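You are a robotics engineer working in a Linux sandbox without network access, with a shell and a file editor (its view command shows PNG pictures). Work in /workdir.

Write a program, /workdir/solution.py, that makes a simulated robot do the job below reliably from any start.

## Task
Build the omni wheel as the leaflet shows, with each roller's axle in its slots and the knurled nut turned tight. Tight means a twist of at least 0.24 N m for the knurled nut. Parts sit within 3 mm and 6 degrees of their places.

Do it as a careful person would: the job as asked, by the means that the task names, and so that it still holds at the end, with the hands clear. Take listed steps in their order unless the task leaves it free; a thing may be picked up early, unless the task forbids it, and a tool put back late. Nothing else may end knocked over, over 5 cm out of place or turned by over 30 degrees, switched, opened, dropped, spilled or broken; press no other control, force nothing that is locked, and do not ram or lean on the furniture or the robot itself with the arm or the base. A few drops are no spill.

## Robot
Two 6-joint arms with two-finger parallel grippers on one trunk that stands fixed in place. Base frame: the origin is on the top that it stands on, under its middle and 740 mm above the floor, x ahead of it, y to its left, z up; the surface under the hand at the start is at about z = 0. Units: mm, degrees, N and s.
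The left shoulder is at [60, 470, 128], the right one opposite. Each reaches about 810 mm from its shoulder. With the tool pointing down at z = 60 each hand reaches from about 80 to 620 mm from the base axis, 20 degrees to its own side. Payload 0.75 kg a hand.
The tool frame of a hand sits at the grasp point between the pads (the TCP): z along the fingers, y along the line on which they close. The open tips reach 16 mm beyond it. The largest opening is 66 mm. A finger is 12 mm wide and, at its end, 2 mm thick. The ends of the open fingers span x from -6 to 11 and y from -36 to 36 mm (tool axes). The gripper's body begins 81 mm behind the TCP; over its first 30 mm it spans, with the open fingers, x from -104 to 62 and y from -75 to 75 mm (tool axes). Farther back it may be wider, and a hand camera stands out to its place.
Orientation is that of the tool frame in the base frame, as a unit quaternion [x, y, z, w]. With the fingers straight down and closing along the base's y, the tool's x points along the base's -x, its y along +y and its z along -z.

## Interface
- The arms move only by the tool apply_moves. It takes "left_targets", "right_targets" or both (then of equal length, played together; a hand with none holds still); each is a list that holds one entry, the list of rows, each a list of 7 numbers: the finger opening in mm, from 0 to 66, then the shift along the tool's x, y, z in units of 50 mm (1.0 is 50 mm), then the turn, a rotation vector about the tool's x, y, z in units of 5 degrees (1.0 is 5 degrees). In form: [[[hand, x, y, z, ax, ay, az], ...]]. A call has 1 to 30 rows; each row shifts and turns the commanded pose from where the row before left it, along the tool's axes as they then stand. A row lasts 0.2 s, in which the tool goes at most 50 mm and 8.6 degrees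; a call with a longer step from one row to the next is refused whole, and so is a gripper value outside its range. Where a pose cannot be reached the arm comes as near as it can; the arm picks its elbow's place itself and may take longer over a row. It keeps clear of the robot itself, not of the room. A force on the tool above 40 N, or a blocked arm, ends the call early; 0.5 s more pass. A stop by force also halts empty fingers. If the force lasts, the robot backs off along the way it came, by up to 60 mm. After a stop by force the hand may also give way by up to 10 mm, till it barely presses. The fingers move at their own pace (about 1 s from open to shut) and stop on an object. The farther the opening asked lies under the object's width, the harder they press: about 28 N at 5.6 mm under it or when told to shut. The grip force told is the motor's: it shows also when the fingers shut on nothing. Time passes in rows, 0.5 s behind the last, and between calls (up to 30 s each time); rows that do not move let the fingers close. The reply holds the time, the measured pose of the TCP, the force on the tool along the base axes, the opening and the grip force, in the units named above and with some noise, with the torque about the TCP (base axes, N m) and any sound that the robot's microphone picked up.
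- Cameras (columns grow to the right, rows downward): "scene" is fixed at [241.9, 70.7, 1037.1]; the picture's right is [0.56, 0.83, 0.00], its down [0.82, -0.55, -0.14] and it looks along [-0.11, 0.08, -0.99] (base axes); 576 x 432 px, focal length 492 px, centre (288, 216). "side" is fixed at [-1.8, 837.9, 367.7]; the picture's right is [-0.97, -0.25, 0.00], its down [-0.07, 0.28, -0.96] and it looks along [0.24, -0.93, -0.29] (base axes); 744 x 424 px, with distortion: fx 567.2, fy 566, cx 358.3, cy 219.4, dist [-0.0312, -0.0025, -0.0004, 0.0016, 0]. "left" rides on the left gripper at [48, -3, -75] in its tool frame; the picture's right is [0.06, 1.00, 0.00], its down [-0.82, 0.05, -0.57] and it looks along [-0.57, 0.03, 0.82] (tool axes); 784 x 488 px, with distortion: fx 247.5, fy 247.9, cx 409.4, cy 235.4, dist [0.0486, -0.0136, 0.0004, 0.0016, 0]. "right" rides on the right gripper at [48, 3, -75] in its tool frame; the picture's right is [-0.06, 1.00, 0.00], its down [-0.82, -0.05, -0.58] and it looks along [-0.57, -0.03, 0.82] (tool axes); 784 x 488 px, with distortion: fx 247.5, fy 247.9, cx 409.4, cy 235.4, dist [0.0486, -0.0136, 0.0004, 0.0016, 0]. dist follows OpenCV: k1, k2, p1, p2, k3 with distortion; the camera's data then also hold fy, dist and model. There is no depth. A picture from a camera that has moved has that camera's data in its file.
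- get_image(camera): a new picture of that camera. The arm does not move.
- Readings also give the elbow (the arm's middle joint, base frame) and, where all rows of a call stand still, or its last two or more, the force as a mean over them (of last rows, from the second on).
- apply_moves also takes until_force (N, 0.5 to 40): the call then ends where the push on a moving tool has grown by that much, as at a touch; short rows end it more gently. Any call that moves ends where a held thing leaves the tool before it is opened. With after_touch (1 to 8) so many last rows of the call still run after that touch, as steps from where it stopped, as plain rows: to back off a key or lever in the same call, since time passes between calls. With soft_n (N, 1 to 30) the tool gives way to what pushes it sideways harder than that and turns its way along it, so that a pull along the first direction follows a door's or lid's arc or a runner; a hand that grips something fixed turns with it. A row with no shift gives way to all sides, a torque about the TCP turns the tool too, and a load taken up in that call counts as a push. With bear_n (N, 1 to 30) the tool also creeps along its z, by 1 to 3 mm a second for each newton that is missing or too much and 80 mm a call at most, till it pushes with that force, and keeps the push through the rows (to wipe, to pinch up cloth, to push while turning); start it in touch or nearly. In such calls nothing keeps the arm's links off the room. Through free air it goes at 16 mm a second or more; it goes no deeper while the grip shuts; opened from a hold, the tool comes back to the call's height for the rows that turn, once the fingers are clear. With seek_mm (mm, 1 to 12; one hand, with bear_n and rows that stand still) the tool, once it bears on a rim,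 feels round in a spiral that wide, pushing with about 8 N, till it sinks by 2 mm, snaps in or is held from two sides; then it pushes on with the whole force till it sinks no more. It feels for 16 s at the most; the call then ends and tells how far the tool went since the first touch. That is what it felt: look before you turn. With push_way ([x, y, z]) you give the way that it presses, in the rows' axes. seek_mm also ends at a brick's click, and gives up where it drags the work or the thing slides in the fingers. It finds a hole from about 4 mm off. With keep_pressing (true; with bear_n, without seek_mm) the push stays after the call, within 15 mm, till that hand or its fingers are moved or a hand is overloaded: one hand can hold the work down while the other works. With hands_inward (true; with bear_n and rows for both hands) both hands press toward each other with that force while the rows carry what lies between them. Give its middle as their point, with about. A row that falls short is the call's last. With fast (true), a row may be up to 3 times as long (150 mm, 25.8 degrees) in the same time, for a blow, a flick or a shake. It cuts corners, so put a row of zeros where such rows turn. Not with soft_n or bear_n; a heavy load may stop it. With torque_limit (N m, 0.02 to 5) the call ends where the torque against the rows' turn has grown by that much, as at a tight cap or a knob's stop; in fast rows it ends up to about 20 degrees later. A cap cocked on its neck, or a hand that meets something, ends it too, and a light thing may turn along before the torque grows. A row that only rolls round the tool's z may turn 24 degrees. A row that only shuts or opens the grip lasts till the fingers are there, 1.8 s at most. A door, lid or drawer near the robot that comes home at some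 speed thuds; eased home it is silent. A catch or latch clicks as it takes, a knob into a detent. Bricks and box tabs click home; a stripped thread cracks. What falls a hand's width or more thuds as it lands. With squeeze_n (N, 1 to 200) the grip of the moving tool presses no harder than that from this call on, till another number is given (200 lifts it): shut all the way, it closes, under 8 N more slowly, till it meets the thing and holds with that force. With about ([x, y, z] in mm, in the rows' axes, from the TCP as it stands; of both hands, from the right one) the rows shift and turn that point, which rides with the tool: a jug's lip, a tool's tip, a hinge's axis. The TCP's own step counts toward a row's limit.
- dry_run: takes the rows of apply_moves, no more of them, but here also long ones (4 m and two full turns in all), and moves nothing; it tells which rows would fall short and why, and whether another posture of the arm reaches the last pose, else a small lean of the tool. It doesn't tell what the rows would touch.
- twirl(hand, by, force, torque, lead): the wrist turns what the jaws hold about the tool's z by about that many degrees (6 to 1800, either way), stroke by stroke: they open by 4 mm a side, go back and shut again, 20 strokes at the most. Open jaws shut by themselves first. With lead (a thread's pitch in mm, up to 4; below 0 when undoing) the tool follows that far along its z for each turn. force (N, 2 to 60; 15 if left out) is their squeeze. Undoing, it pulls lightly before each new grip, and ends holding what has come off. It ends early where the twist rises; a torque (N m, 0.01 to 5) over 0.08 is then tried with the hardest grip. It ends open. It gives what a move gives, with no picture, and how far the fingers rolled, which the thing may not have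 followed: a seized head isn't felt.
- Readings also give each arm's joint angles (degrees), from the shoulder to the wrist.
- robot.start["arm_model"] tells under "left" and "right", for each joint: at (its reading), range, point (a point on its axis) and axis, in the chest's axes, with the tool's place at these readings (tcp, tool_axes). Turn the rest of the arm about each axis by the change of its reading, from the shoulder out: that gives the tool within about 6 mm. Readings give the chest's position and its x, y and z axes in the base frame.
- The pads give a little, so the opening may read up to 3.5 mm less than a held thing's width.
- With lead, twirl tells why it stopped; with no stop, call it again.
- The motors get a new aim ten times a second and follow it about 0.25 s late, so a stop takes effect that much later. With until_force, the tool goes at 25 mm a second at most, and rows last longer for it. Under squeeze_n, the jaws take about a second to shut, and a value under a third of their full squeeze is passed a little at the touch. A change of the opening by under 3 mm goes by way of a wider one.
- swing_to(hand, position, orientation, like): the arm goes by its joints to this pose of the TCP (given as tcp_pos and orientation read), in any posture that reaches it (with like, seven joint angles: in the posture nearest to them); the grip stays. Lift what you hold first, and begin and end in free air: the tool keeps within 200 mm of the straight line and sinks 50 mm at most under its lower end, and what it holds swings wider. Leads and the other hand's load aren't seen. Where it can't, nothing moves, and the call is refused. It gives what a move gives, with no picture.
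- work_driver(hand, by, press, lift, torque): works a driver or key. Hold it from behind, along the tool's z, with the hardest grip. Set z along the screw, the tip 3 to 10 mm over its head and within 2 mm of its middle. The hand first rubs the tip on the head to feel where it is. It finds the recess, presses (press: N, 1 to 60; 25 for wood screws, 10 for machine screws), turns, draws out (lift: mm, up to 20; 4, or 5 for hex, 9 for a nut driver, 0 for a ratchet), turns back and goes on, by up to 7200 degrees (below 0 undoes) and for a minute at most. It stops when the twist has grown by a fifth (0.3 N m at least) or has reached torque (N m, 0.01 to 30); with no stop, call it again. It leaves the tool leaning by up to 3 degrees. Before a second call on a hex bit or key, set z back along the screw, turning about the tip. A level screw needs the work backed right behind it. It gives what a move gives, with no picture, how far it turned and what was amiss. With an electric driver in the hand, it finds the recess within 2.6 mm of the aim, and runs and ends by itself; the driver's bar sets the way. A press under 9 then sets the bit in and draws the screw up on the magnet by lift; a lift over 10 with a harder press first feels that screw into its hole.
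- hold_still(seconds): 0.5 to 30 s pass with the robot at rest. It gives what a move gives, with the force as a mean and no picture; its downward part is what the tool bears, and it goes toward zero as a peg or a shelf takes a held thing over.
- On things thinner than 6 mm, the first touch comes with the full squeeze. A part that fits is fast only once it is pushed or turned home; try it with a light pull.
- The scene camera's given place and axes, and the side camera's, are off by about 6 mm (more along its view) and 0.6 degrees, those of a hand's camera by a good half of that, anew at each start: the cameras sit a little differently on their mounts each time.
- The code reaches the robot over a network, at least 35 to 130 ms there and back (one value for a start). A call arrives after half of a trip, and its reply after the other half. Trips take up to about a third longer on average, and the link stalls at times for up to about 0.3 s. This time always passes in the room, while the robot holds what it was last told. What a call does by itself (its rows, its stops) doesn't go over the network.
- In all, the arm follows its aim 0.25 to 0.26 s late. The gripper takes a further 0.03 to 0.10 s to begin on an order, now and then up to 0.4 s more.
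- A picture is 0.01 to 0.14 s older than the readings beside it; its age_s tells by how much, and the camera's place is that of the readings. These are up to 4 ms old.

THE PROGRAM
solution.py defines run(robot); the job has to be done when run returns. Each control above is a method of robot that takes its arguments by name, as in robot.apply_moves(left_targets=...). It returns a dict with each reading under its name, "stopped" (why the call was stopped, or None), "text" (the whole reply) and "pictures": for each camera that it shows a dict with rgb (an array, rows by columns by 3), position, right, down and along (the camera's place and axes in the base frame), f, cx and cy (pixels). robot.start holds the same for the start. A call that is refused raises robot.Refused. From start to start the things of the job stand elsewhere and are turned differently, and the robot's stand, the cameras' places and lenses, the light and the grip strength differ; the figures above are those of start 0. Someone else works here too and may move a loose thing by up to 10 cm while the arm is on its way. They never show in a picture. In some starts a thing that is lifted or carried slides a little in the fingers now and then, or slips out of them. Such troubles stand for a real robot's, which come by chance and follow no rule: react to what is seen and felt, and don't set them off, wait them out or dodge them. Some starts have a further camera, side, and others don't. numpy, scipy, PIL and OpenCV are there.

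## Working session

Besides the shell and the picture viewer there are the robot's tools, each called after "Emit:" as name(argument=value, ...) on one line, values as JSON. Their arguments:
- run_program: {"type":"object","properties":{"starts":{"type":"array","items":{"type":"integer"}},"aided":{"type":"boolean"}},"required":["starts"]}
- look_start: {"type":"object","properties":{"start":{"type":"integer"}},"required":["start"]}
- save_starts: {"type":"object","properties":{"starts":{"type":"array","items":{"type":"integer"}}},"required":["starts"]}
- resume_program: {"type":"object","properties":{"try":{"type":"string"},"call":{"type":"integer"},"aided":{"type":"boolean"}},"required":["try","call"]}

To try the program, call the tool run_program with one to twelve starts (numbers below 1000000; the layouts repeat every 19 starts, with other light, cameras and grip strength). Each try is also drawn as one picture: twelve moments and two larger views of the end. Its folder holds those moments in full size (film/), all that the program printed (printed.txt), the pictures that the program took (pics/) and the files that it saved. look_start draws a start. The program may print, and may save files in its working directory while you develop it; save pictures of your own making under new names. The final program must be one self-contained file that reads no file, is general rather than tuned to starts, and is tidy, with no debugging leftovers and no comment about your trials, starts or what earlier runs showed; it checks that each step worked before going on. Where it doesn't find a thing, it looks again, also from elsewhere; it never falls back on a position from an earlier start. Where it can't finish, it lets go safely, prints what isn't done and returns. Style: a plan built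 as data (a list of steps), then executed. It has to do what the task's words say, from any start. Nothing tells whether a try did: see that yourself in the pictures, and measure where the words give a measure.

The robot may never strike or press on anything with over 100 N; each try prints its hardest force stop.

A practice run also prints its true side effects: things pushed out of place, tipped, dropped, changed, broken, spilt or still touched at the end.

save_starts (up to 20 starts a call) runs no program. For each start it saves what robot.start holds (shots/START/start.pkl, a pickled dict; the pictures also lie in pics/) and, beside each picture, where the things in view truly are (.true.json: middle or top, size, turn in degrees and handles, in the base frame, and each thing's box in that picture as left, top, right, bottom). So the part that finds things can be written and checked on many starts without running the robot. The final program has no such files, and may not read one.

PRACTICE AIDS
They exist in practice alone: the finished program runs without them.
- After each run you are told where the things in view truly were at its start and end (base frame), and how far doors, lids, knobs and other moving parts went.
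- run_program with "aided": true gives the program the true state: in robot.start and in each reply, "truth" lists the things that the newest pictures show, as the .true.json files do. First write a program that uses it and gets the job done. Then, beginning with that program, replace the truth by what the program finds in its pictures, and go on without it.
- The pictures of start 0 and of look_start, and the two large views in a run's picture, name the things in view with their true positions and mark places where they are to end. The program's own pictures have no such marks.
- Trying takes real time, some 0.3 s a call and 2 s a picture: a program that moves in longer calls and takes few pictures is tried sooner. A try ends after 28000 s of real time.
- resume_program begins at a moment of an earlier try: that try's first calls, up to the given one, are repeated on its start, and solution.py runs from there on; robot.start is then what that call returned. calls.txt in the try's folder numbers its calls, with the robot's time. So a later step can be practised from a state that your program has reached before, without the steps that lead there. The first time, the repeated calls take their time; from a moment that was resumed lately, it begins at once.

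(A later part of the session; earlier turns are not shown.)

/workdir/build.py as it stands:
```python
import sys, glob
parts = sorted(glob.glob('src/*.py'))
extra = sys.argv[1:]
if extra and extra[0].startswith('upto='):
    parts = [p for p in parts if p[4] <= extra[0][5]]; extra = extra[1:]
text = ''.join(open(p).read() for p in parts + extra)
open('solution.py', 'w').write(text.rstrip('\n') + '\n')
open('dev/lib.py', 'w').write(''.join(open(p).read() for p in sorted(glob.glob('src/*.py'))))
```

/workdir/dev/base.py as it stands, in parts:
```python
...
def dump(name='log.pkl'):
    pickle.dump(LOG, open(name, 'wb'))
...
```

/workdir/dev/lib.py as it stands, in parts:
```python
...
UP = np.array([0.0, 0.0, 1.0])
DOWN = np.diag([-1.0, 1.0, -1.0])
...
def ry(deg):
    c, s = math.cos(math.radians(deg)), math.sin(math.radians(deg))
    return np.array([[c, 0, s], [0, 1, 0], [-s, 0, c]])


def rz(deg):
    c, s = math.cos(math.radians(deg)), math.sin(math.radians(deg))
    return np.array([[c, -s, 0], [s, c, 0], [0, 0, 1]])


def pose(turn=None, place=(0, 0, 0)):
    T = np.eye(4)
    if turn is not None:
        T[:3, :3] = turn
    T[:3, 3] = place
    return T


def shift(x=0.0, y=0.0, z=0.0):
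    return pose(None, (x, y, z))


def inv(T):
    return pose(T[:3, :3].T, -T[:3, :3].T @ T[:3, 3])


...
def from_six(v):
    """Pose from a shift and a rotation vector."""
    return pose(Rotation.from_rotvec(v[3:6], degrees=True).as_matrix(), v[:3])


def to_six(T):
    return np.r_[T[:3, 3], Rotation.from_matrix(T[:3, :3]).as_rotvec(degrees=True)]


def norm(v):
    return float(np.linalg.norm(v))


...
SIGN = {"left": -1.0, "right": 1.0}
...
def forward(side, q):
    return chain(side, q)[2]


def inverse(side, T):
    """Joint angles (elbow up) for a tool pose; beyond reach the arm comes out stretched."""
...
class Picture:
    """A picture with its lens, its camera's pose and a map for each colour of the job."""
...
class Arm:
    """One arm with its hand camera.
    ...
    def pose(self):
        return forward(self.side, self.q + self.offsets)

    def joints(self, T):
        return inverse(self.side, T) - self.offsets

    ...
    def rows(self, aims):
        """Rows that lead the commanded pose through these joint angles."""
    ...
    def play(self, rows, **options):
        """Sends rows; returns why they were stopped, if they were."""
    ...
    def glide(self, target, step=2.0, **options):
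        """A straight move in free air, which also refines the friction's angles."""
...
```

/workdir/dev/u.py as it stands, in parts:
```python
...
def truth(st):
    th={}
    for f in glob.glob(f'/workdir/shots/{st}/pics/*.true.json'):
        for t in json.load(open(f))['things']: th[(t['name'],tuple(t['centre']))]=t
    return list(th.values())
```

```bash
cd /workdir && cat > dev/t_tol.py <<'EOF'


import pickle
def run(robot):
    LOG = []
    L, R = Arm(robot, 'left'), Arm(robot, 'right')
    def park(A): A.glide(pose(DOWN, (230, -SIGN[A.side]*330, 220)), 40)
    park(R)
    A = L
    T = pose(rz(-60) @ DOWN, (250, 60, 110))
    for name, step in (('j1', [.025,0,0,0,0,0]), ('j6', [0,0,0,0,0,.1]), ('z', None), ('pitch', 'p')):
      for wig in (0, 2.0):
        qt = A.joints(T)
        if step is None: d = A.joints(shift(z=-.2) @ T) - qt
        elif step == 'p': d = A.joints(T @ pose(ry(.08))) - qt
        else: d = np.array(step)
        A.glide(forward(A.side, qt - d*60), 40)
        a0 = A.aim.copy()
        A.play(A.rows([a0 + d*k*6 for k in range(1, 11)]))
        rec = [(A.aim.copy(), A.q.copy(), A.told)]
        for k in range(14):
            a = A.aim + d
            A.play(A.rows([a + [0,0,0,0,0,wig], a] if wig else [a]))
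            rec.append((A.aim.copy(), A.q.copy(), A.told))
        LOG.append((name, wig, rec))
    pickle.dump(LOG, open('log.pkl', 'wb'))
EOF
python3 build.py dev/t_tol.py
```

```text
(no output)
```

Emit:
run_program(starts=[4])

```text
start 4: the program ran to its end; ended at 136 s after 129 calls; force stops 0; side effects: none; picture: runs/008_start4/film.png
truly, at the start (base frame, mm): lower hub middle [323.0, 7.0, 23.0], turned 22.0 degrees; roller middle [93.0, 149.0, 12.0], turned 86.0 degrees; roller middle [336.0, 121.0, 12.0], turned -11.0 degrees; roller middle [191.0, 48.0, 12.0], turned 12.0 degrees; roller middle [345.0, 355.0, 12.0], turned 32.0 degrees; roller middle [203.0, 359.0, 12.0], turned -53.0 degrees; roller middle [424.0, 209.0, 12.0], turned -71.0 degrees; upper hub middle [310.0, -191.0, 10.0], turned -37.0 degrees; knurled nut middle [313.0, -312.0, 8.0], turned 82.0 degrees; roller holder middle [305.0, 230.0, 10.0], turned -90.0 degrees; leaflet middle [587.0, 16.0, 133.0], turned -85.0 degrees; parts bin middle [590.0, 500.0, 63.0], turned -90.0 degrees
truly, at the end (base frame, mm): lower hub middle [323.0, 7.0, 23.0], turned 22.0 degrees; roller middle [93.0, 149.0, 12.0], turned 86.0 degrees; roller middle [336.0, 121.0, 12.0], turned -11.0 degrees; roller middle [191.0, 48.0, 12.0], turned 12.0 degrees; roller middle [345.0, 355.0, 12.0], turned 32.0 degrees; roller middle [203.0, 359.0, 12.0], turned -53.0 degrees; roller middle [424.0, 209.0, 12.0], turned -71.0 degrees; upper hub middle [310.0, -191.0, 10.0], turned -37.0 degrees; knurled nut middle [313.0, -312.0, 8.0], turned 82.0 degrees; roller holder middle [305.0, 230.0, 10.0], turned -90.0 degrees; leaflet middle [587.0, 16.0, 133.0], turned -85.0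 degrees
```

```bash
cd /workdir && cat > dev/an8.py <<'EOF'
from u import *
LOG=pickle.load(open(f'runs/008_start4/log.pkl','rb'))
for name,wig,rec in LOG:
    print(name,wig, 'step', to_six(inv(forward('left',rec[0][0]))@forward('left',rec[1][0])))
    for k in range(1,len(rec)):
        print('  dq',rec[k][1]-rec[k-1][1], 'dT',to_six(inv(rec[k-1][2])@rec[k][2])[:3], 'lead', rec[k][0]-rec[k][1])
EOF
python3 dev/an8.py
```

```text
j1 0 step [ 0.02 -0.2  -0.    0.    0.    0.02]
  dq [ 0.02  0.02 -0.06 -0.03  0.02  0.  ] dT [-0.17 -0.1  -0.1 ] lead [ 0.09  0.1   0.11  0.32 -0.37 -0.36]
  dq [ 0.   -0.   -0.01  0.   -0.01  0.  ] dT [-0.09 -0.05 -0.1 ] lead [ 0.11  0.1   0.12  0.32 -0.37 -0.36]
  dq [ 0.09  0.03 -0.03  0.04 -0.04  0.  ] dT [-0.22 -0.82  0.1 ] lead [ 0.05  0.07  0.15  0.28 -0.33 -0.36]
  dq [ 0.02  0.03 -0.04 -0.03  0.03  0.  ] dT [-0.09 -0.05  0.  ] lead [ 0.06  0.04  0.2   0.32 -0.36 -0.36]
  dq [ 0.01  0.02 -0.01  0.    0.03  0.  ] dT [ 0.05 -0.09  0.1 ] lead [ 0.07  0.02  0.21  0.31 -0.38 -0.36]
  dq [ 0.05 -0.   -0.01  0.02 -0.01  0.  ] dT [-0.06 -0.5  -0.1 ] lead [ 0.05  0.02  0.22  0.29 -0.37 -0.36]
  dq [ 0.02  0.01 -0.01 -0.03 -0.01  0.  ] dT [-0.09 -0.05  0.  ] lead [ 0.05  0.01  0.23  0.33 -0.36 -0.36]
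  dq [0. 0. 0. 0. 0. 0.] dT [0. 0. 0.] lead [ 0.08  0.01  0.23  0.33 -0.36 -0.36]
  dq [ 0.05  0.   -0.01 -0.08 -0.01  0.  ] dT [-0.04 -0.14 -0.  ] lead [ 0.05  0.01  0.24  0.4  -0.36 -0.36]
  dq [ 0.22  0.01 -0.01 -0.29 -0.01  0.  ] dT [ 0.   -0.81 -0.  ] lead [-0.15  0.    0.25  0.69 -0.35 -0.36]
  dq [-0.01 -0.    0.    0.19  0.    0.  ] dT [ 0.07 -0.53 -0.01] lead [-0.11  0.01  0.25  0.5  -0.35 -0.36]
  dq [ 0.    0.01 -0.01  0.   -0.01  0.  ] dT [-0.09 -0.05 -0.  ] lead [-0.09 -0.    0.26  0.5  -0.34 -0.36]
  dq [-0.    0.01  0.    0.   -0.    0.  ] dT [ 0.  -0.   0.1] lead [-0.06 -0.01  0.25  0.5  -0.34 -0.36]
  dq [-0.    0.01  0.    0.   -0.    0.  ] dT [ 0.  -0.   0.1] lead [-0.04 -0.02  0.25  0.5  -0.33 -0.36]
j1 2.0 step [ 0.02 -0.2   0.    0.    0.    0.02]
  dq [ 0.03 -0.01 -0.04  0.07  0.05 -0.1 ] dT [ 0.03 -0.44 -0.3 ] lead [-0.05 -1.36  0.19  0.53 -0.37 -0.38]
  dq [ 0.02 -0.04 -0.01  0.01  0.01  0.5 ] dT [ 0.01 -0.22 -0.4 ] lead [-0.05 -1.32  0.2   0.52 -0.39 -0.88]
  dq [ 0.05 -0.02 -0.01  0.02  0.01 -0.6 ] dT [ 0.03 -0.45 -0.2 ] lead [-0.07 -1.3   0.21  0.5  -0.39 -0.28]
  dq [ 0.03 -0.01 -0.04 -0.09  0.08  0.3 ] dT [ 0.08  0.05 -0.3 ] lead [-0.08 -1.28  0.25  0.59 -0.47 -0.58]
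  dq [ 0.02  0.02 -0.03 -0.03 -0.08  0.1 ] dT [-0.4  -0.12  0.  ] lead [-0.08 -1.3   0.27  0.62 -0.39 -0.68]
  dq [ 0.04 -0.02 -0.03  0.02 -0.04  0.2 ] dT [-0.24 -0.38 -0.3 ] lead [-0.09 -1.28  0.3   0.6  -0.35 -0.88]
  dq [ 0.07 -0.01 -0.02 -0.11 -0.01  0.2 ] dT [-0.12 -0.19 -0.2 ] lead [-0.13 -1.27  0.32  0.71 -0.34 -1.08]
  dq [ 0.04 -0.03 -0.02 -0.08 -0.   -0.3 ] dT [-0.09 -0.05 -0.3 ] lead [-0.15 -1.25  0.34  0.8  -0.34 -0.78]
  dq [-0.01  0.01 -0.05  0.2   0.06  0.1 ] dT [-0.01 -0.58 -0.2 ] lead [-0.11 -1.25  0.4   0.6  -0.4  -0.88]
  dq [ 0.1  -0.1   0.09 -0.1  -0.03  0.  ] dT [ 0.34 -0.38 -0.31] lead [-0.19 -1.16  0.3   0.7  -0.37 -0.88]
  dq [ 0.03  0.03 -0.06  0.01  0.21 -0.1 ] dT [ 0.46 -0.19 -0.11] lead [-0.19 -1.19  0.37  0.69 -0.58 -0.78]
  dq [ 0.   -0.03 -0.02  0.   -0.    0.2 ] dT [-0.09 -0.05 -0.3 ] lead [-0.17 -1.16  0.39  0.69 -0.58 -0.98]
  dq [ 0.05 -0.01 -0.01 -0.12 -0.2  -0.1 ] dT [-0.76 -0.1  -0.09] lead [-0.19 -1.15  0.4   0.81 -0.37 -0.88]
  dq [ 0.01  0.01 -0.03  0.2   0.07 -0.3 ] dT [ 0.18 -0.7  -0.11] lead [-0.17 -1.16  0.43  0.61 -0.45 -0.58]
j6 0 step [ 0.   0.   0.   0.   0.  -0.1]
  dq [-0.01  0.01 -0.04 -0.    0.04  0.  ] dT [-0.05  0.09 -0.1 ] lead [-0.35  0.09  0.35  0.6  -0.48 -0.16]
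  dq [0. 0. 0. 0. 0. 0.] dT [0. 0. 0.] lead [-0.35  0.09  0.35  0.6  -0.48 -0.06]
  dq [-0.01  0.01 -0.   -0.   -0.01  0.  ] dT [-0.05  0.09  0.1 ] lead [-0.34  0.08  0.36  0.6  -0.48  0.04]
  dq [ 0.    0.01 -0.01  0.   -0.01  0.2 ] dT [-0.09 -0.05 -0.  ] lead [-0.35  0.07  0.37  0.6  -0.46 -0.06]
  dq [-0.01  0.05 -0.06 -0.    0.07  0.1 ] dT [-0.05  0.09  0.1 ] lead [-0.34  0.02  0.43  0.6  -0.54 -0.06]
  dq [0.  0.  0.  0.  0.  0.2] dT [0. 0. 0.] lead [-0.34  0.02  0.43  0.6  -0.54 -0.16]
  dq [-0.01  0.   -0.01 -0.   -0.01  0.  ] dT [-0.05  0.09  0.  ] lead [-0.33  0.01  0.44  0.61 -0.53 -0.06]
  dq [-0.    0.03 -0.03  0.    0.04  0.2 ] dT [-0.  -0.   0.1] lead [-0.33 -0.02  0.47  0.61 -0.57 -0.16]
  dq [-0.01  0.   -0.01 -0.   -0.01  0.  ] dT [-0.05  0.09  0.  ] lead [-0.32 -0.02  0.47  0.61 -0.56 -0.06]
  dq [-0.07  0.01  0.04  0.11 -0.17  0.  ] dT [-0.41  0.1   0.3 ] lead [-0.25 -0.03  0.43  0.5  -0.39  0.04]
  dq [-0.01 -0.01  0.03 -0.   -0.05  0.4 ] dT [-0.05  0.09  0.1 ] lead [-0.24 -0.03  0.4   0.5  -0.34 -0.26]
  dq [0.01 0.01 0.01 0.   0.   0.  ] dT [ 0.05 -0.09  0.1 ] lead [-0.25 -0.03  0.39  0.5  -0.34 -0.16]
  dq [-0.    0.01  0.    0.   -0.    0.  ] dT [-0.  -0.   0.1] lead [-0.25 -0.04  0.39  0.5  -0.34 -0.06]
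  dq [-0.    0.01  0.    0.   -0.    0.3 ] dT [-0.  -0.   0.1] lead [-0.25 -0.06  0.39  0.5  -0.33 -0.26]
j6 2.0 step [ 0.   0.   0.  -0.   0.  -0.1]
  dq [-0.01 -0.03 -0.02  0.1  -0.    0.7 ] dT [-0.08 -0.27 -0.3 ] lead [-0.21 -1.59  0.41  0.52 -0.52 -0.56]
  dq [-0.03 -0.01  0.02 -0.01 -0.28  0.4 ] dT [-0.91  0.16  0.01] lead [-0.18 -1.58  0.39  0.53 -0.23 -0.86]
  dq [ 0.01 -0.02 -0.   -0.09  0.01  0.  ] dT [-0.02  0.22 -0.2 ] lead [-0.19 -1.56  0.39  0.62 -0.24 -0.76]
  dq [-0.   -0.04  0.02  0.   -0.02  0.  ] dT [-0.   0.  -0.2] lead [-0.19 -1.52  0.38  0.62 -0.22 -0.66]
  dq [ 0.05 -0.05  0.03 -0.08  0.05  0.4 ] dT [ 0.27 -0.07 -0.3 ] lead [-0.24 -1.47  0.35  0.7  -0.27 -0.96]
  dq [-0.01 -0.01 -0.02 -0.   -0.01 -0.1 ] dT [-0.14  0.03 -0.2 ] lead [-0.23 -1.46  0.37  0.7  -0.26 -0.76]
  dq [ 0.01 -0.02 -0.   -0.09  0.01  0.  ] dT [-0.02  0.22 -0.2 ] lead [-0.24 -1.43  0.38  0.8  -0.27 -0.66]
  dq [ 0.01 -0.06 -0.03  0.01 -0.04  0.3 ] dT [-0.27 -0.15 -0.6 ] lead [-0.26 -1.38  0.4   0.79 -0.23 -0.86]
  dq [-0.01 -0.03 -0.06  0.1   0.25  0.  ] dT [ 0.59 -0.22 -0.51] lead [-0.25 -1.35  0.46  0.7  -0.47 -0.76]
  dq [-0.01  0.02 -0.01 -0.   -0.02  0.2 ] dT [-0.14  0.03  0.1 ] lead [-0.25 -1.37  0.47  0.7  -0.45 -0.86]
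  dq [ 0.04 -0.03 -0.02 -0.08 -0.    0.4 ] dT [-0.09 -0.05 -0.3 ] lead [-0.29 -1.34  0.49  0.78 -0.45 -1.16]
  dq [-0.02 -0.    0.01  0.19 -0.19 -0.4 ] dT [-0.57 -0.59  0.  ] lead [-0.27 -1.34  0.48  0.59 -0.26 -0.66]
  dq [-0.02 -0.02  0.01 -0.01  0.02  0.5 ] dT [ 0.12  0.19 -0.1 ] lead [-0.25 -1.32  0.47  0.6  -0.28 -1.06]
  dq [ 0.03 -0.04 -0.    0.01  0.17 -0.1 ] dT [ 0.6  -0.21 -0.31] lead [-0.28 -1.28  0.47  0.58 -0.45 -0.86]
z 0 step [-0.   0.   0.2 -0.  -0.  -0. ]
  dq [-0.    0.03  0.02 -0.    0.    0.  ] dT [0.09 0.05 0.3 ] lead [-0.25  0.31  0.54  0.6  -0.34 -0.56]
  dq [0.02 0.01 0.11 0.01 0.   0.  ] dT [ 0.56 -0.15  0.59] lead [-0.27  0.31  0.45  0.59 -0.38 -0.56]
  dq [-0.    0.03  0.02 -0.    0.    0.  ] dT [0.09 0.05 0.3 ] lead [-0.27  0.3   0.46  0.59 -0.41 -0.56]
  dq [-0.01 -0.03  0.08 -0.   -0.05  0.  ] dT [0.18 0.1  0.2 ] lead [-0.26  0.33  0.4   0.59 -0.39 -0.56]
  dq [-0.01  0.04 -0.02 -0.01 -0.03  0.  ] dT [-0.18  0.12  0.2 ] lead [-0.25  0.31  0.44  0.6  -0.4  -0.56]
  dq [-0.    0.02  0.    0.   -0.01  0.  ] dT [ 0.  -0.   0.2] lead [-0.25  0.3   0.46  0.6  -0.42 -0.56]
  dq [-0.    0.02  0.02 -0.    0.    0.  ] dT [0.09 0.05 0.2 ] lead [-0.24  0.29  0.47  0.6  -0.46 -0.56]
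  dq [-0.01 -0.    0.06 -0.   -0.03  0.  ] dT [0.18 0.1  0.3 ] lead [-0.23  0.3   0.44  0.61 -0.46 -0.56]
  dq [-0.01 -0.    0.04 -0.   -0.07  0.  ] dT [-0.05  0.09  0.2 ] lead [-0.22  0.31  0.42  0.61 -0.43 -0.56]
  dq [-0.    0.02  0.02 -0.    0.    0.  ] dT [0.09 0.05 0.2 ] lead [-0.22  0.31  0.43  0.61 -0.47 -0.56]
  dq [-0.    0.04 -0.02 -0.   -0.04  0.  ] dT [-0.22 -0.02  0.2 ] lead [-0.22  0.28  0.47  0.61 -0.47 -0.56]
  dq [-0.    0.03  0.03 -0.   -0.02  0.  ] dT [0.09 0.05 0.4 ] lead [-0.21  0.26  0.47  0.61 -0.48 -0.56]
  dq [ 0.01  0.04  0.    0.01 -0.02  0.  ] dT [-0.03 -0.14  0.3 ] lead [-0.23  0.23  0.49  0.61 -0.5  -0.56]
  dq [0.01 0.09 0.01 0.   0.01 0.  ] dT [ 0.14 -0.04  0.8 ] lead [-0.23  0.15  0.5   0.61 -0.54 -0.56]
z 2.0 step [-0.   0.   0.2 -0.  -0.  -0. ]
  dq [ 0.01  0.01  0.05  0.21 -0.02  0.2 ] dT [ 0.24 -0.79  0.29] lead [-0.2  -0.91  0.43  0.49 -0.43 -0.76]
  dq [ 0.01 -0.02 -0.   -0.29  0.01  0.  ] dT [-0.07  0.89 -0.2 ] lead [-0.22 -0.87  0.46  0.78 -0.47 -0.76]
  dq [-0.01 -0.03  0.04  0.3  -0.03 -0.3 ] dT [ 0.2  -0.93 -0.01] lead [-0.21 -0.83  0.44  0.48 -0.48 -0.46]
  dq [-0.03  0.01  0.09  0.09 -0.21  0.2 ] dT [-0.3  -0.06  0.51] lead [-0.18 -0.83  0.37  0.4  -0.3  -0.66]
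  dq [ 0.02 -0.02  0.01 -0.09  0.02 -0.1 ] dT [ 0.12  0.19 -0.1 ] lead [-0.19 -0.8   0.38  0.49 -0.35 -0.56]
  dq [ 0.04  0.01 -0.05 -0.08  0.13  0.2 ] dT [ 0.22  0.01 -0.21] lead [-0.23 -0.8   0.46  0.57 -0.52 -0.76]
  dq [-0.01 -0.01  0.01  0.09 -0.09 -0.2 ] dT [-0.21 -0.24  0.  ] lead [-0.22 -0.78  0.47  0.48 -0.47 -0.56]
  dq [ 0.01 -0.01 -0.   -0.09  0.    0.3 ] dT [-0.02  0.22 -0.1 ] lead [-0.23 -0.76  0.49  0.57 -0.51 -0.86]
  dq [-0.04 -0.02  0.05  0.08 -0.13 -0.2 ] dT [-0.22 -0.02  0.11] lead [-0.19 -0.73  0.47  0.49 -0.41 -0.66]
  dq [ 0.02 -0.    0.01 -0.09  0.01  0.2 ] dT [ 0.04  0.14 -0.  ] lead [-0.22 -0.71  0.48  0.58 -0.45 -0.86]
  dq [ 0.01 -0.01  0.01 -0.04  0.01  0.  ] dT [ 0.09  0.05 -0.  ] lead [-0.23 -0.7   0.5   0.62 -0.5  -0.86]
  dq [ 0.    0.01 -0.04  0.   -0.04 -0.1 ] dT [-0.31 -0.07 -0.09] lead [-0.23 -0.7   0.56  0.62 -0.5  -0.76]
  dq [ 0.03 -0.01  0.01 -0.09  0.01  0.1 ] dT [ 0.09  0.05 -0.  ] lead [-0.26 -0.68  0.57  0.7  -0.54 -0.86]
  dq [ 0.01 -0.01  0.03  0.   -0.03  0.2 ] dT [ 0.05 -0.09  0.1 ] lead [-0.27 -0.67  0.57  0.7  -0.55 -1.06]
pitch 0 step [-0.   -0.   -0.    0.    0.08  0.  ]
  dq [-0.01  0.07 -0.07 -0.    0.06  0.  ] dT [-0.13  0.04  0.21] lead [-0.35  0.43 -0.42  0.7   0.06 -0.77]
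  dq [-0.    0.03 -0.06 -0.    0.02  0.  ] dT [-0.23 -0.01 -0.09] lead [-0.35  0.45 -0.44  0.71  0.16 -0.77]
  dq [-0.01 -0.   -0.02 -0.   -0.01  0.  ] dT [-0.14  0.04 -0.09] lead [-0.35  0.51 -0.5   0.72  0.28 -0.78]
  dq [ 0.    0.02 -0.04  0.    0.03  0.  ] dT [-0.09 -0.05 -0.1 ] lead [-0.36  0.54 -0.54  0.72  0.35 -0.78]
  dq [-0.04  0.27 -0.38  0.23  0.56 -0.1 ] dT [ 0.26 -0.43  0.19] lead [-0.32  0.33 -0.24  0.5  -0.1  -0.69]
  dq [-0.   -0.   -0.04  0.    0.05  0.  ] dT [-0.01  0.   -0.2 ] lead [-0.32  0.38 -0.29  0.51 -0.04 -0.69]
  dq [-0.01 -0.   -0.02 -0.   -0.01  0.  ] dT [-0.14  0.04 -0.1 ] lead [-0.32  0.44 -0.35  0.52  0.09 -0.7 ]
  dq [-0.01  0.02 -0.05 -0.    0.03  0.  ] dT [-0.14  0.04 -0.1 ] lead [-0.32  0.47 -0.39  0.53  0.17 -0.7 ]
  dq [-0.01 -0.   -0.02 -0.   -0.01  0.  ] dT [-0.14  0.04 -0.1 ] lead [-0.32  0.52 -0.45  0.54  0.29 -0.71]
  dq [-0.01  0.03 -0.03 -0.    0.01  0.  ] dT [-0.13  0.04  0.1 ] lead [-0.32  0.54 -0.5   0.55  0.39 -0.71]
  dq [-0.01  0.06 -0.09 -0.    0.08  0.  ] dT [-0.14  0.04  0.  ] lead [-0.31  0.54 -0.49  0.56  0.42 -0.72]
  dq [ 0.01  0.42 -0.57  0.    0.92 -0.3 ] dT [ 0.59 -0.01  0.38] lead [-0.32  0.17 -0.01  0.56 -0.39 -0.42]
  dq [-0.01 -0.   -0.02 -0.   -0.01  0.  ] dT [-0.14  0.04 -0.1 ] lead [-0.32  0.23 -0.07  0.57 -0.27 -0.43]
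  dq [-0.01  0.01 -0.02 -0.   -0.02  0.  ] dT [-0.14  0.04  0.  ] lead [-0.32  0.27 -0.14  0.58 -0.14 -0.43]
pitch 2.0 step [-0.    0.    0.    0.    0.08 -0.  ]
  dq [-0.    0.27 -0.34 -0.    0.39  0.2 ] dT [-0.21 -0.02  0.41] lead [-0.36  0.31 -0.13  0.71 -0.34 -0.89]
  dq [-0.03  0.03 -0.05  0.19  0.12  0.  ] dT [ 0.2  -0.35 -0.01] lead [-0.33  0.32 -0.16  0.53 -0.35 -0.89]
  dq [-0.02  0.15 -0.29  0.09  0.13  0.  ] dT [-0.89 -0.28 -0.28] lead [-0.32  0.23  0.05  0.45 -0.37 -0.9 ]
  dq [-0.    0.06 -0.07 -0.    0.12 -0.3 ] dT [0.09 0.05 0.1 ] lead [-0.32  0.22  0.04  0.46 -0.38 -0.6 ]
  dq [ 0.    0.07 -0.07 -0.1   0.14  0.4 ] dT [0.16 0.32 0.2 ] lead [-0.33  0.2   0.02  0.56 -0.41 -1.01]
  dq [ 0.02  0.01 -0.01  0.11 -0.01 -0.1 ] dT [-0.06 -0.5  -0.  ] lead [-0.35  0.25 -0.05  0.46 -0.29 -0.91]
  dq [ 0.03  0.16 -0.17  0.01  0.14 -0.4 ] dT [-0.28 -0.29  0.41] lead [-0.38  0.14  0.05  0.46 -0.31 -0.52]
  dq [-0.04  0.06 -0.07 -0.27  0.19  0.3 ] dT [0.19 1.27 0.11] lead [-0.34  0.13  0.04  0.74 -0.39 -0.82]
  dq [-0.03 -0.   -0.16  0.38  0.25  0.2 ] dT [ 0.23 -1.   -0.82] lead [-0.31  0.18  0.12  0.36 -0.54 -1.03]
  dq [-0.    0.02 -0.02 -0.   -0.1  -0.4 ] dT [-0.45 -0.03  0.01] lead [-0.31  0.22  0.06  0.37 -0.33 -0.63]
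  dq [-0.02  0.23 -0.07 -0.01  0.03  0.1 ] dT [-0.21  0.2   1.41] lead [-0.29  0.05  0.05  0.39 -0.25 -0.74]
  dq [ 0.01  0.01 -0.18 -0.29  0.31  0.1 ] dT [ 0.15  0.91 -0.8 ] lead [-0.31  0.08  0.14  0.69 -0.46 -0.84]
  dq [-0.08  0.    0.01  0.31  0.01 -0.1 ] dT [ 0.12 -0.4   0.09] lead [-0.23  0.13  0.05  0.39 -0.35 -0.75]
  dq [-0.01  0.03 -0.13 -0.    0.16 -0.2 ] dT [-0.06  0.09 -0.4 ] lead [-0.22  0.15  0.1   0.4  -0.4  -0.55]
```

```bash
cd /workdir
cat > dev/t_land.py <<'EOF'


import pickle
def run(robot):
    LOG = []
    rng = np.random.default_rng(1)
    L, R = Arm(robot, 'left'), Arm(robot, 'right')
    def park(A): A.glide(pose(DOWN, (230, -SIGN[A.side]*330, 220)), 40)
    park(R)
    A = L
    def line(d, step=2.0):
        n = max(1, math.ceil(norm(d)/step))
        loc = A.command[:3, :3].T @ d / n / 50
        A.command = shift(*d) @ A.command
        A.play([[66.0] + loc.tolist() + [0.0]*3]*n)
        A.aim = inverse(A.side, A.command)
    for n in range(36):
        if n % 3 == 0:
            r, a = rng.uniform(330, 560), np.radians(rng.uniform(-72, -55))
            T = pose(rz(rng.uniform(-130, 10)) @ DOWN, (60 + r*np.cos(a), 470 + r*np.sin(a), 90))
            rad = np.array([np.cos(a), np.sin(a), 0]); tan = np.cross(UP, rad)
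        slant = [0*tan, .15*tan, .15*tan + .1*rad][n % 3]
        at = lambda h: T[:3, 3] + UP*h + slant*max(h - 3, 0)
        A.glide(pose(T[:3, :3], at(70) + rng.normal(size=3)*[30, 30, 0]), 40)
        A.glide(pose(T[:3, :3], at(40)), 40)
        out = []
        for h in (28, 20, 14, 8, 3, 0):
            d = at(h) - A.told[:3, 3]
            if h == 28: d = at(28) - A.command[:3, 3] + (A.command[:3, 3] - A.told[:3, 3])*[0, 0, 1]
            line(d)
            e = A.told[:3, 3] - at(h)
            out.append([e @ rad, e @ tan, e[2], *((A.command - A.told)[:3, 3] @ np.array([rad, tan, UP]).T)])
        LOG.append((r, out))
    pickle.dump(LOG, open('log.pkl', 'wb'))
EOF
python3 build.py dev/t_land.py
```

```text
(no output)
```

Emit:
run_program(starts=[4,7])

```text
start 4: the program ran to its end; ended at 436 s after 289 calls; force stops 0; side effects: none; picture: runs/009_start4/film.png
truly, at the start (base frame, mm): lower hub middle [323.0, 7.0, 23.0], turned 22.0 degrees; roller middle [93.0, 149.0, 12.0], turned 86.0 degrees; roller middle [336.0, 121.0, 12.0], turned -11.0 degrees; roller middle [191.0, 48.0, 12.0], turned 12.0 degrees; roller middle [345.0, 355.0, 12.0], turned 32.0 degrees; roller middle [203.0, 359.0, 12.0], turned -53.0 degrees; roller middle [424.0, 209.0, 12.0], turned -71.0 degrees; upper hub middle [310.0, -191.0, 10.0], turned -37.0 degrees; knurled nut middle [313.0, -312.0, 8.0], turned 82.0 degrees; roller holder middle [305.0, 230.0, 10.0], turned -90.0 degrees; leaflet middle [587.0, 16.0, 133.0], turned -85.0 degrees; parts bin middle [590.0, 500.0, 63.0], turned -90.0 degrees
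truly, at the end (base frame, mm): lower hub middle [323.0, 7.0, 23.0], turned 22.0 degrees; roller middle [93.0, 149.0, 12.0], turned 86.0 degrees; roller middle [336.0, 121.0, 12.0], turned -11.0 degrees; roller middle [191.0, 48.0, 12.0], turned 12.0 degrees; roller middle [345.0, 355.0, 12.0], turned 32.0 degrees; roller middle [203.0, 359.0, 12.0], turned -53.0 degrees; roller middle [424.0, 209.0, 12.0], turned -71.0 degrees; upper hub middle [310.0, -191.0, 10.0], turned -37.0 degrees; knurled nut middle [313.0, -312.0, 8.0], turned 82.0 degrees; roller holder middle [305.0, 230.0, 10.0], turned -90.0 degrees; leaflet middle [587.0, 16.0, 133.0], turned -85.0 degrees

start 7: the program ran to its end; ended at 502 s after 289 calls; force stops 0; side effects: none; picture: runs/009_start7/film.png
truly, at the start (base frame, mm): lower hub middle [334.0, 14.0, 23.0], turned -90.0 degrees; roller middle [421.0, 121.0, 12.0], turned 95.0 degrees; roller middle [161.0, 31.0, 12.0], turned -75.0 degrees; roller middle [444.0, 264.0, 12.0], turned -62.0 degrees; roller middle [104.0, 210.0, 12.0], turned -49.0 degrees; roller middle [232.0, 36.0, 12.0], turned 55.0 degrees; roller middle [311.0, 372.0, 12.0], turned 151.0 degrees; upper hub middle [381.0, -200.0, 10.0], turned -175.0 degrees; knurled nut middle [224.0, -337.0, 8.0], turned -48.0 degrees; leaflet middle [582.0, -14.0, 133.0], turned -90.0 degrees; roller holder middle [305.0, 230.0, 10.0], turned -90.0 degrees; parts bin middle [590.0, 500.0, 63.0], turned -90.0 degrees
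truly, at the end (base frame, mm): lower hub middle [333.0, 14.0, 23.0], turned -90.0 degrees; roller middle [421.0, 121.0, 12.0], turned 95.0 degrees; roller middle [161.0, 31.0, 12.0], turned -75.0 degrees; roller middle [444.0, 264.0, 12.0], turned -62.0 degrees; roller middle [104.0, 210.0, 12.0], turned -49.0 degrees; roller middle [232.0, 36.0, 12.0], turned 55.0 degrees; roller middle [311.0, 372.0, 12.0], turned 151.0 degrees; upper hub middle [381.0, -200.0, 10.0], turned -175.0 degrees; knurled nut middle [224.0, -337.0, 8.0], turned -48.0 degrees; roller holder middle [305.0, 230.0, 10.0], turned -90.0 degrees; leaflet middle [582.0, -14.0, 133.0], turned -90.0 degrees
```

```bash
cd /workdir && cat > dev/an9.py <<'EOF'
from u import *
for st in (4,7):
    LOG=pickle.load(open(f'runs/009_start{st}/log.pkl','rb'))
    O=np.array([o for r,o in LOG])
    for v in range(3):
        print(st,v,'rms rad',np.sqrt((O[v::3,:,0]**2).mean(0)),'tan',np.sqrt((O[v::3,:,1]**2).mean(0)),'z',np.sqrt((O[v::3,:,2]**2).mean(0)))
    for n in range(9): print(round(LOG[n][0]),O[n,:,0],O[n,:,1],'lead',O[n,:,3],O[n,:,4],O[n,-1,5])
EOF
python3 dev/an9.py
```

```text
4 0 rms rad [1.13 0.39 0.6  0.61 0.36 0.28] tan [1.6  0.63 0.49 0.52 0.58 0.58] z [4.64 2.2  1.38 1.17 0.5  0.33]
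4 1 rms rad [0.89 0.43 0.41 0.64 0.43 0.53] tan [1.05 0.64 0.69 0.92 0.57 0.61] z [3.37 2.16 1.86 1.76 1.24 1.  ]
4 2 rms rad [1.04 0.84 0.61 0.61 0.64 0.44] tan [1.28 0.54 0.71 0.7  0.59 0.54] z [3.89 1.9  2.01 2.03 1.26 1.33]
448 [ 1.04 -0.56  1.41 -1.33  0.11  0.28] [-0.45 -0.32  0.63  0.68  0.67  0.56] lead [-1.04 -0.48 -1.9  -0.56 -0.68 -0.95] [ 0.45  0.77  0.14 -0.54 -1.21 -1.77] -4.854059473415518
448 [ 1.34 -0.39  0.22 -0.08 -0.04 -0.31] [ 1.76  0.76 -1.17 -0.19 -0.44 -0.13] lead [-1.34 -0.95 -1.17 -1.08 -1.05 -0.74] [-1.76 -2.52 -1.35 -1.16 -0.72 -0.59] -5.9559265534328745
448 [ 1.88 -1.02 -0.47  1.14 -0.62  0.54] [ 0.55  0.03  0.85  0.57 -0.41 -0.83] lead [-1.88 -0.87 -0.39 -1.53 -0.91 -1.46] [-0.55 -0.58 -1.42 -2.   -1.59 -0.76] -4.1668069099863345
406 [ 0.43  0.14  0.25  0.1   0.2  -0.26] [-1.04 -0.16  0.01  0.33  0.5   0.32] lead [-0.43 -0.57 -0.82 -0.92 -1.12 -0.85] [1.04 1.21 1.2  0.87 0.36 0.04] -5.139496329252623
406 [ 0.28  0.7  -0.59  0.6   0.69 -0.16] [ 0.34  0.11  0.63  0.21 -0.03 -0.09] lead [-0.28 -0.98 -0.38 -0.98 -1.68 -1.51] [-0.34 -0.45 -1.08 -1.29 -1.26 -1.16] -3.63814448171658
406 [ 0.8  -0.59  0.38 -0.47  1.15 -0.5 ] [ 0.49  0.21 -0.4   0.44 -0.43 -0.83] lead [-0.8  -0.21 -0.58 -0.12 -1.27 -0.78] [-0.49 -0.7  -0.3  -0.74 -0.31  0.52] -3.641223679548389
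551 [ 0.02 -0.27  0.3   0.06 -0.1  -0.56] [-0.78 -0.5  -0.71  0.47  0.79  0.6 ] lead [-0.02  0.25 -0.05 -0.11 -0.02  0.54] [0.78 1.28 1.99 1.52 0.73 0.13] 4.736268358484665
551 [ 0.29 -0.21 -0.45 -0.03 -0.16  0.18] [-0.52  0.63  0.51  0.35 -0.91 -1.11] lead [-0.29 -0.08  0.38  0.41  0.57  0.39] [ 0.52 -0.11 -0.62 -0.97 -0.07  1.04] 13.995676492947013
551 [ 0.41 -0.17 -0.15 -0.73 -0.57 -0.  ] [-1.59 -0.16  0.73  1.4   0.38  0.16] lead [-0.41 -0.24 -0.09  0.64  1.21  1.22] [ 1.59  1.75  1.01 -0.38 -0.76 -0.92] 14.132127386798473
7 0 rms rad [5.21 2.21 0.95 0.61 0.84 0.47] tan [15.45  1.61  0.62  0.65  0.48  0.39] z [5.61 6.41 2.34 2.63 3.34 2.4 ]
7 1 rms rad [5.18 2.44 0.76 0.52 0.68 0.9 ] tan [15.48  2.52  0.36  0.97  1.13  0.74] z [7.06 7.57 2.29 2.96 3.3  2.32]
7 2 rms rad [5.48 2.25 0.95 0.41 0.62 0.54] tan [15.52  2.7   0.49  1.2   1.43  0.59] z [7.42 6.44 1.53 2.25 2.19 2.49]
448 [ 1.88 -1.17  0.72  0.19 -0.23  0.13] [0.43 0.21 0.14 0.25 0.17 0.17] lead [-1.88 -0.72 -1.43 -1.62 -1.4  -1.53] [-0.43 -0.64 -0.78 -1.03 -1.21 -1.38] -5.154059473415515
448 [ 1.23  0.31 -0.1   0.3   0.33 -0.86] [ 1.24  1.61  0.13 -0.33 -0.08  0.12] lead [-1.23 -1.53 -1.43 -1.73 -2.06 -1.2 ] [-1.24 -2.85 -2.98 -2.65 -2.57 -2.69] -6.35425264515807
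448 [ 2.09 -0.32 -0.45  0.03  0.22  0.6 ] [ 1.38  0.88 -0.01  0.    0.11 -0.03] lead [-2.09 -1.77 -1.31 -1.34 -1.56 -2.16] [-1.38 -2.26 -2.25 -2.25 -2.36 -2.33] -5.070596869129972
406 [ 2.15 -0.14 -0.04  0.32 -0.64 -0.2 ] [0.25 0.71 0.3  0.31 0.08 0.04] lead [-2.15 -2.01 -1.97 -2.29 -1.65 -1.45] [-0.25 -0.96 -1.26 -1.58 -1.66 -1.7 ] -6.62860584984287
406 [ 1.61  0.26 -0.46  0.58 -0.35  0.21] [ 1.17  1.31 -0.51 -0.01 -0.21 -0.44] lead [-1.61 -1.87 -1.4  -1.98 -1.63 -1.84] [-1.17 -2.48 -1.98 -1.97 -1.75 -1.32] -6.638144481716651
406 [ 1.92  0.66  0.07 -0.16  0.07 -0.2 ] [ 0.97  1.68  0.25 -0.21 -0.47 -0.54] lead [-1.92 -2.57 -2.64 -2.48 -2.56 -2.35] [-0.97 -2.65 -2.9  -2.69 -2.22 -1.68] -6.339597874901429
551 [ 2.14 -0.4  -0.49 -0.41  0.37 -0.36] [0.06 0.28 0.33 0.05 0.4  0.14] lead [-2.14 -1.74 -1.26 -0.84 -1.21 -0.85] [-0.06 -0.34 -0.66 -0.72 -1.12 -1.26] 12.536268358484534
551 [ 6.03  0.05 -0.37  0.65 -0.7  -0.7 ] [-18.24  -2.3   -0.93   0.53   1.15   1.15] lead [-6.03 -6.07 -5.7  -6.36 -5.66 -4.96] [18.24 20.54 21.47 20.94 19.79 18.65] 60.89567649294672
551 [ 6.73 -0.28 -1.    0.85 -0.53 -0.46] [-19.3   -1.14   0.07   0.93   1.63   0.77] lead [-6.73 -6.45 -5.45 -6.3  -5.77 -5.31] [19.3  20.44 20.37 19.43 17.81 17.03] 60.832127386798504
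```

```bash
cd /workdir && grep -h -i -E "short|reach|commanded" runs/*/printed.txt | cut -c1-400 | sort | uniq -c | sort -rn | head; head -c 1800 runs/002_start0/printed.txt; python3 -c "
import pickle
s=pickle.load(open('shots/4/start.pkl','rb')); print(s.keys()); print(s['arm_model']['left'])"
```

```text
      1 STOPPED stopped in row 4 (left hand): the force on the tool passed its limit at 53 N (the readings are from after the stop); the commanded pose is now the measured one
      1 STOPPED stopped in row 3 (right hand): the force on the tool passed its limit at 40 N (the readings are from after the stop); the commanded pose is now the measured one
      1 STOPPED stopped in row 3 (left hand): the force on the tool passed its limit at 43 N (the readings are from after the stop); the commanded pose is now the measured one
      1 STOPPED stopped in row 2 (right hand): the force on the tool passed its limit at 40 N (the readings are from after the stop); the commanded pose is now the measured one
 right t 1.8 cmd [ 250. -250.  200.] err [ 1.2  2.  -1.1] rot [-0.34  0.46  0.11] F [5.1 6.4 2.8] q [ 49.2 -11.8   0.  108.5   0.1  83.8  49. ] open 66.0
t: 1.8
left_tcp_pos: [301.0, 291.2, 321.7]
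left_orientation: [0.0, 1.0, 0.003, -0.003]
left_ft_force: [2.1, -1.1, 3.4]
left_ft_torque: [0.07, 0.18, -0.02]
left_opening: 66.0
left_grasp_force: 0.0
left_joint angles: [36.6, -8.4, 0.0, 81.3, 0.0, 107.6, 36.5]
left_elbow: [72.1, 461.0, 434.0]
right_tcp_pos: [251.2, -248.0, 198.9]
right_orientation: [-0.001, 1.0, -0.003, -0.004]
right_ft_force: [5.1, 6.4, 2.8]
right_ft_torque: [-0.18, 0.09, -0.01]
right_opening: 66.0
right_grasp_force: 0.1
right_joint angles: [49.2, -11.8, 0.0, 108.5, 0.1, 83.8, 49.0]
right_elbow: [58.1, -472.0, 433.9]
right joints allow a turn about the tool's z of: [120.0, -220.0]
chest position: [0.1, -0.1, 128.0]
chest axes: [[1.0, 0.0, 0.0], [0.0, 1.0, 0.0], [0.0, 0.0, 1.0]]
dict_keys(['stopped', 'text', 't', 'left_tcp_pos', 'left_orientation', 'left_ft_force', 'left_ft_torque', 'left_opening', 'left_grasp_force', 'left_joint angles', 'left_elbow', 'right_tcp_pos', 'right_orientation', 'right_ft_force', 'right_ft_torque', 'right_opening', 'right_grasp_force', 'right_joint angles', 'right_elbow', "right joints allow a turn about the tool's z of", 'chest position', 'chest axes', 'truth', 'pictures']) dict_keys([])
 left t 4.2 cmd [260. -20. 230.] err [0.1 3.7 0.4] rot [ 0.41  0.04 -0.26] F [-3.1 14.9 -6.1] q [ 76.6  31.3   0.   47.5 -24.3  94.9  72.8] open 66.0
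 left t 5.6 cmd [330.  80. 170.] err [  0.2  -2.3 -12. ] rot [ 1.75  0.42 -0.04] F [  5.1 -11.4   1.4] q [ 63.   18.3   0.   80.9 -18.9  74.   66.7] open 66.0
 left t 7.2 cmd [330. -80. 170.] err [ 1.  28.6  0. ] rot [ 0.34 -0.17  0.06] F [-3.4 10.  -1.8] q [ 68.9  54.    0.   16.2 -19.3 101.8  63dict_keys(['stopped', 'text', 't', 'left_tcp_pos', 'left_orientation', 'left_ft_force', 'left_ft_torque', 'left_opening', 'left_grasp_force', 'left_joint angles', 'left_elbow', 'right_tcp_pos', 'right_orientation', 'right_ft_force', 'right_ft_torque', 'right_opening', 'right_grasp_force', 'right_joint angles', 'right_elbow', 'chest position', 'chest axes', 'pictures', 'arm_model'])
{'at': [40.59, 7.63, 0.0, 82.88, 0.02, 90.18, 40.53], 'range': [[-175.0, 175.0], [-104.0, 70.0], [0.0, 0.0], [2.0, 178.0], [-175.0, 175.0], [-105.0, 126.0], [-175.0, 175.0]], 'point': [[60.0, 470.0, -48.0], [60.0, 470.0, 0.0], [60.0, 470.0, 0.0], [135.1, 405.7, 289.5], [286.9, 275.6, 287.7], [362.9, 210.5, 286.8], [361.9, 211.3, 182.1]], 'axis': [[0.0, 0.0, -1.0], [0.6506, 0.7594, 0.0], [0.0, 0.0, 0.0], [0.6506, 0.7594, 0.0], [-0.7594, 0.6506, 0.0088], [0.6506, 0.7594, -0.0004], [0.0093, -0.0074, 0.9999]], 'slides': [False, False, False, False, False, False, False], 'tcp': [361.1, 212.0, 87.1], 'tool_axes': [[-1.0, 0.0002, 0.0085], [0.0003, 1.0, 0.0074], [-0.0085, 0.0074, -0.9999]]}
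```

```bash
cd /workdir && cat > dev/an6d.py <<'EOF'
from u import *
th, LOG = pickle.load(open(f'runs/006_start4/log.pkl','rb'))
print({k:v for k,v in LOG[3][2].items() if k!='rgb'})
for tag, s, data, q, op, told in LOG:
    cam=Picture(data).camera
    print(s, to_six(inv(forward(s,q))@cam), to_six(inv(told)@forward(s,q)))
EOF
python3 dev/an6d.py; for s in 1 8 10 15; do python3 - <<EOF
import sys; sys.path.insert(0,'dev')
from u import *
print($s,[(t['name'][:8],t['centre'],t['yaw'],t['tilt']) for t in truth($s) if t['name'] in('roller holder',) or (t['name']=='roller' and t['centre'][2]>12)])
EOF
done
```

```text
{'position': array([303.9,  50.3, 204.5]), 'right': array([0.92, 0.4 , 0.  ]), 'down': array([ 0.32, -0.75,  0.58]), 'along': array([ 0.23, -0.53, -0.81]), 'f': 247.5, 'cx': 409.4, 'cy': 235.4, 'fy': 247.9, 'dist': array([ 0.05, -0.01,  0.  ,  0.  ,  0.  ]), 'model': 'radial', 'age_s': 0.112}
left [ 47.94  -5.05 -74.37 -28.15 -26.54  83.57] [ 0.    0.    0.   -0.05  0.03  0.03]
left [ 47.95  -4.07 -74.53 -28.16 -26.6   83.53] [ 0.    0.    0.   -0.1   0.08  0.06]
left [ 47.78  -4.11 -74.34 -28.24 -26.48  83.62] [ 0.    0.   -0.    0.07  0.05  0.  ]
left [ 47.15  -3.19 -74.41 -28.18 -26.43  83.56] [ 0.    0.   -0.   -0.03  0.1   0.08]
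left [ 47.3   -2.16 -74.46 -28.1  -26.3   83.55] [ 0.   -0.    0.    0.04 -0.01  0.08]
left [ 46.98  -3.12 -74.82 -28.24 -26.42  83.61] [ 0.   -0.   -0.    0.06  0.13  0.08]
left [ 46.86  -3.46 -74.49 -28.22 -26.45  83.61] [ 0.   -0.    0.    0.03  0.2   0.05]
right [ 47.28   3.44 -73.74 -27.02 -28.63  90.2 ] [-0.   -0.    0.    0.06  0.05 -0.02]
right [ 47.28   2.53 -74.03 -26.97 -28.63  90.23] [ 0.   -0.    0.    0.07  0.05 -0.13]
right [ 48.16   1.93 -74.46 -26.99 -28.63  90.14] [ 0.   -0.    0.    0.01  0.05 -0.03]
right [ 48.07   2.04 -74.12 -26.93 -28.63  90.21] [ 0.    0.   -0.    0.09 -0.04  0.02]
right [ 48.76   2.55 -73.88 -26.82 -28.6   90.19] [ 0.    0.    0.   -0.01  0.09 -0.03]
right [ 47.92   2.15 -74.07 -27.01 -28.73  90.18] [ 0.   -0.    0.   -0.08  0.13 -0.04]
right [ 48.2    2.18 -74.02 -26.92 -28.69  90.2 ] [ 0.    0.    0.   -0.01  0.07  0.01]
right [ 47.56   2.63 -74.26 -27.07 -28.65  90.24] [ 0.   -0.   -0.    0.06  0.06 -0.05]
right [ 48.25   2.54 -74.09 -26.93 -28.67  90.18] [ 0.    0.    0.   -0.13  0.1  -0.05]
right [ 48.46   2.73 -74.09 -26.8  -28.56  90.16] [0.   0.   0.   0.01 0.04 0.07]
right [ 47.8    2.35 -73.98 -26.97 -28.66  90.19] [ 0.    0.    0.    0.09  0.06 -0.08]
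right [ 48.4    2.28 -73.81 -26.89 -28.69  90.2 ] [ 0.    0.    0.    0.01  0.04 -0.09]
1 [('roller', [281.0, 262.0, 19.0], 75.0, 0), ('roller h', [255.0, 230.0, 10.0], -90.0, 0)]
8 [('roller', [44.0, 226.0, 19.0], -121.0, 3), ('roller h', [91.0, 197.0, 10.0], -86.0, 0)]
10 [('roller', [204.0, 148.0, 17.0], 32.0, 0), ('roller h', [255.0, 180.0, 10.0], -90.0, 0)]
15 [('roller', [265.0, 263.0, 17.0], 26.0, 0), ('roller h', [305.0, 230.0, 10.0], -90.0, 0)]
```

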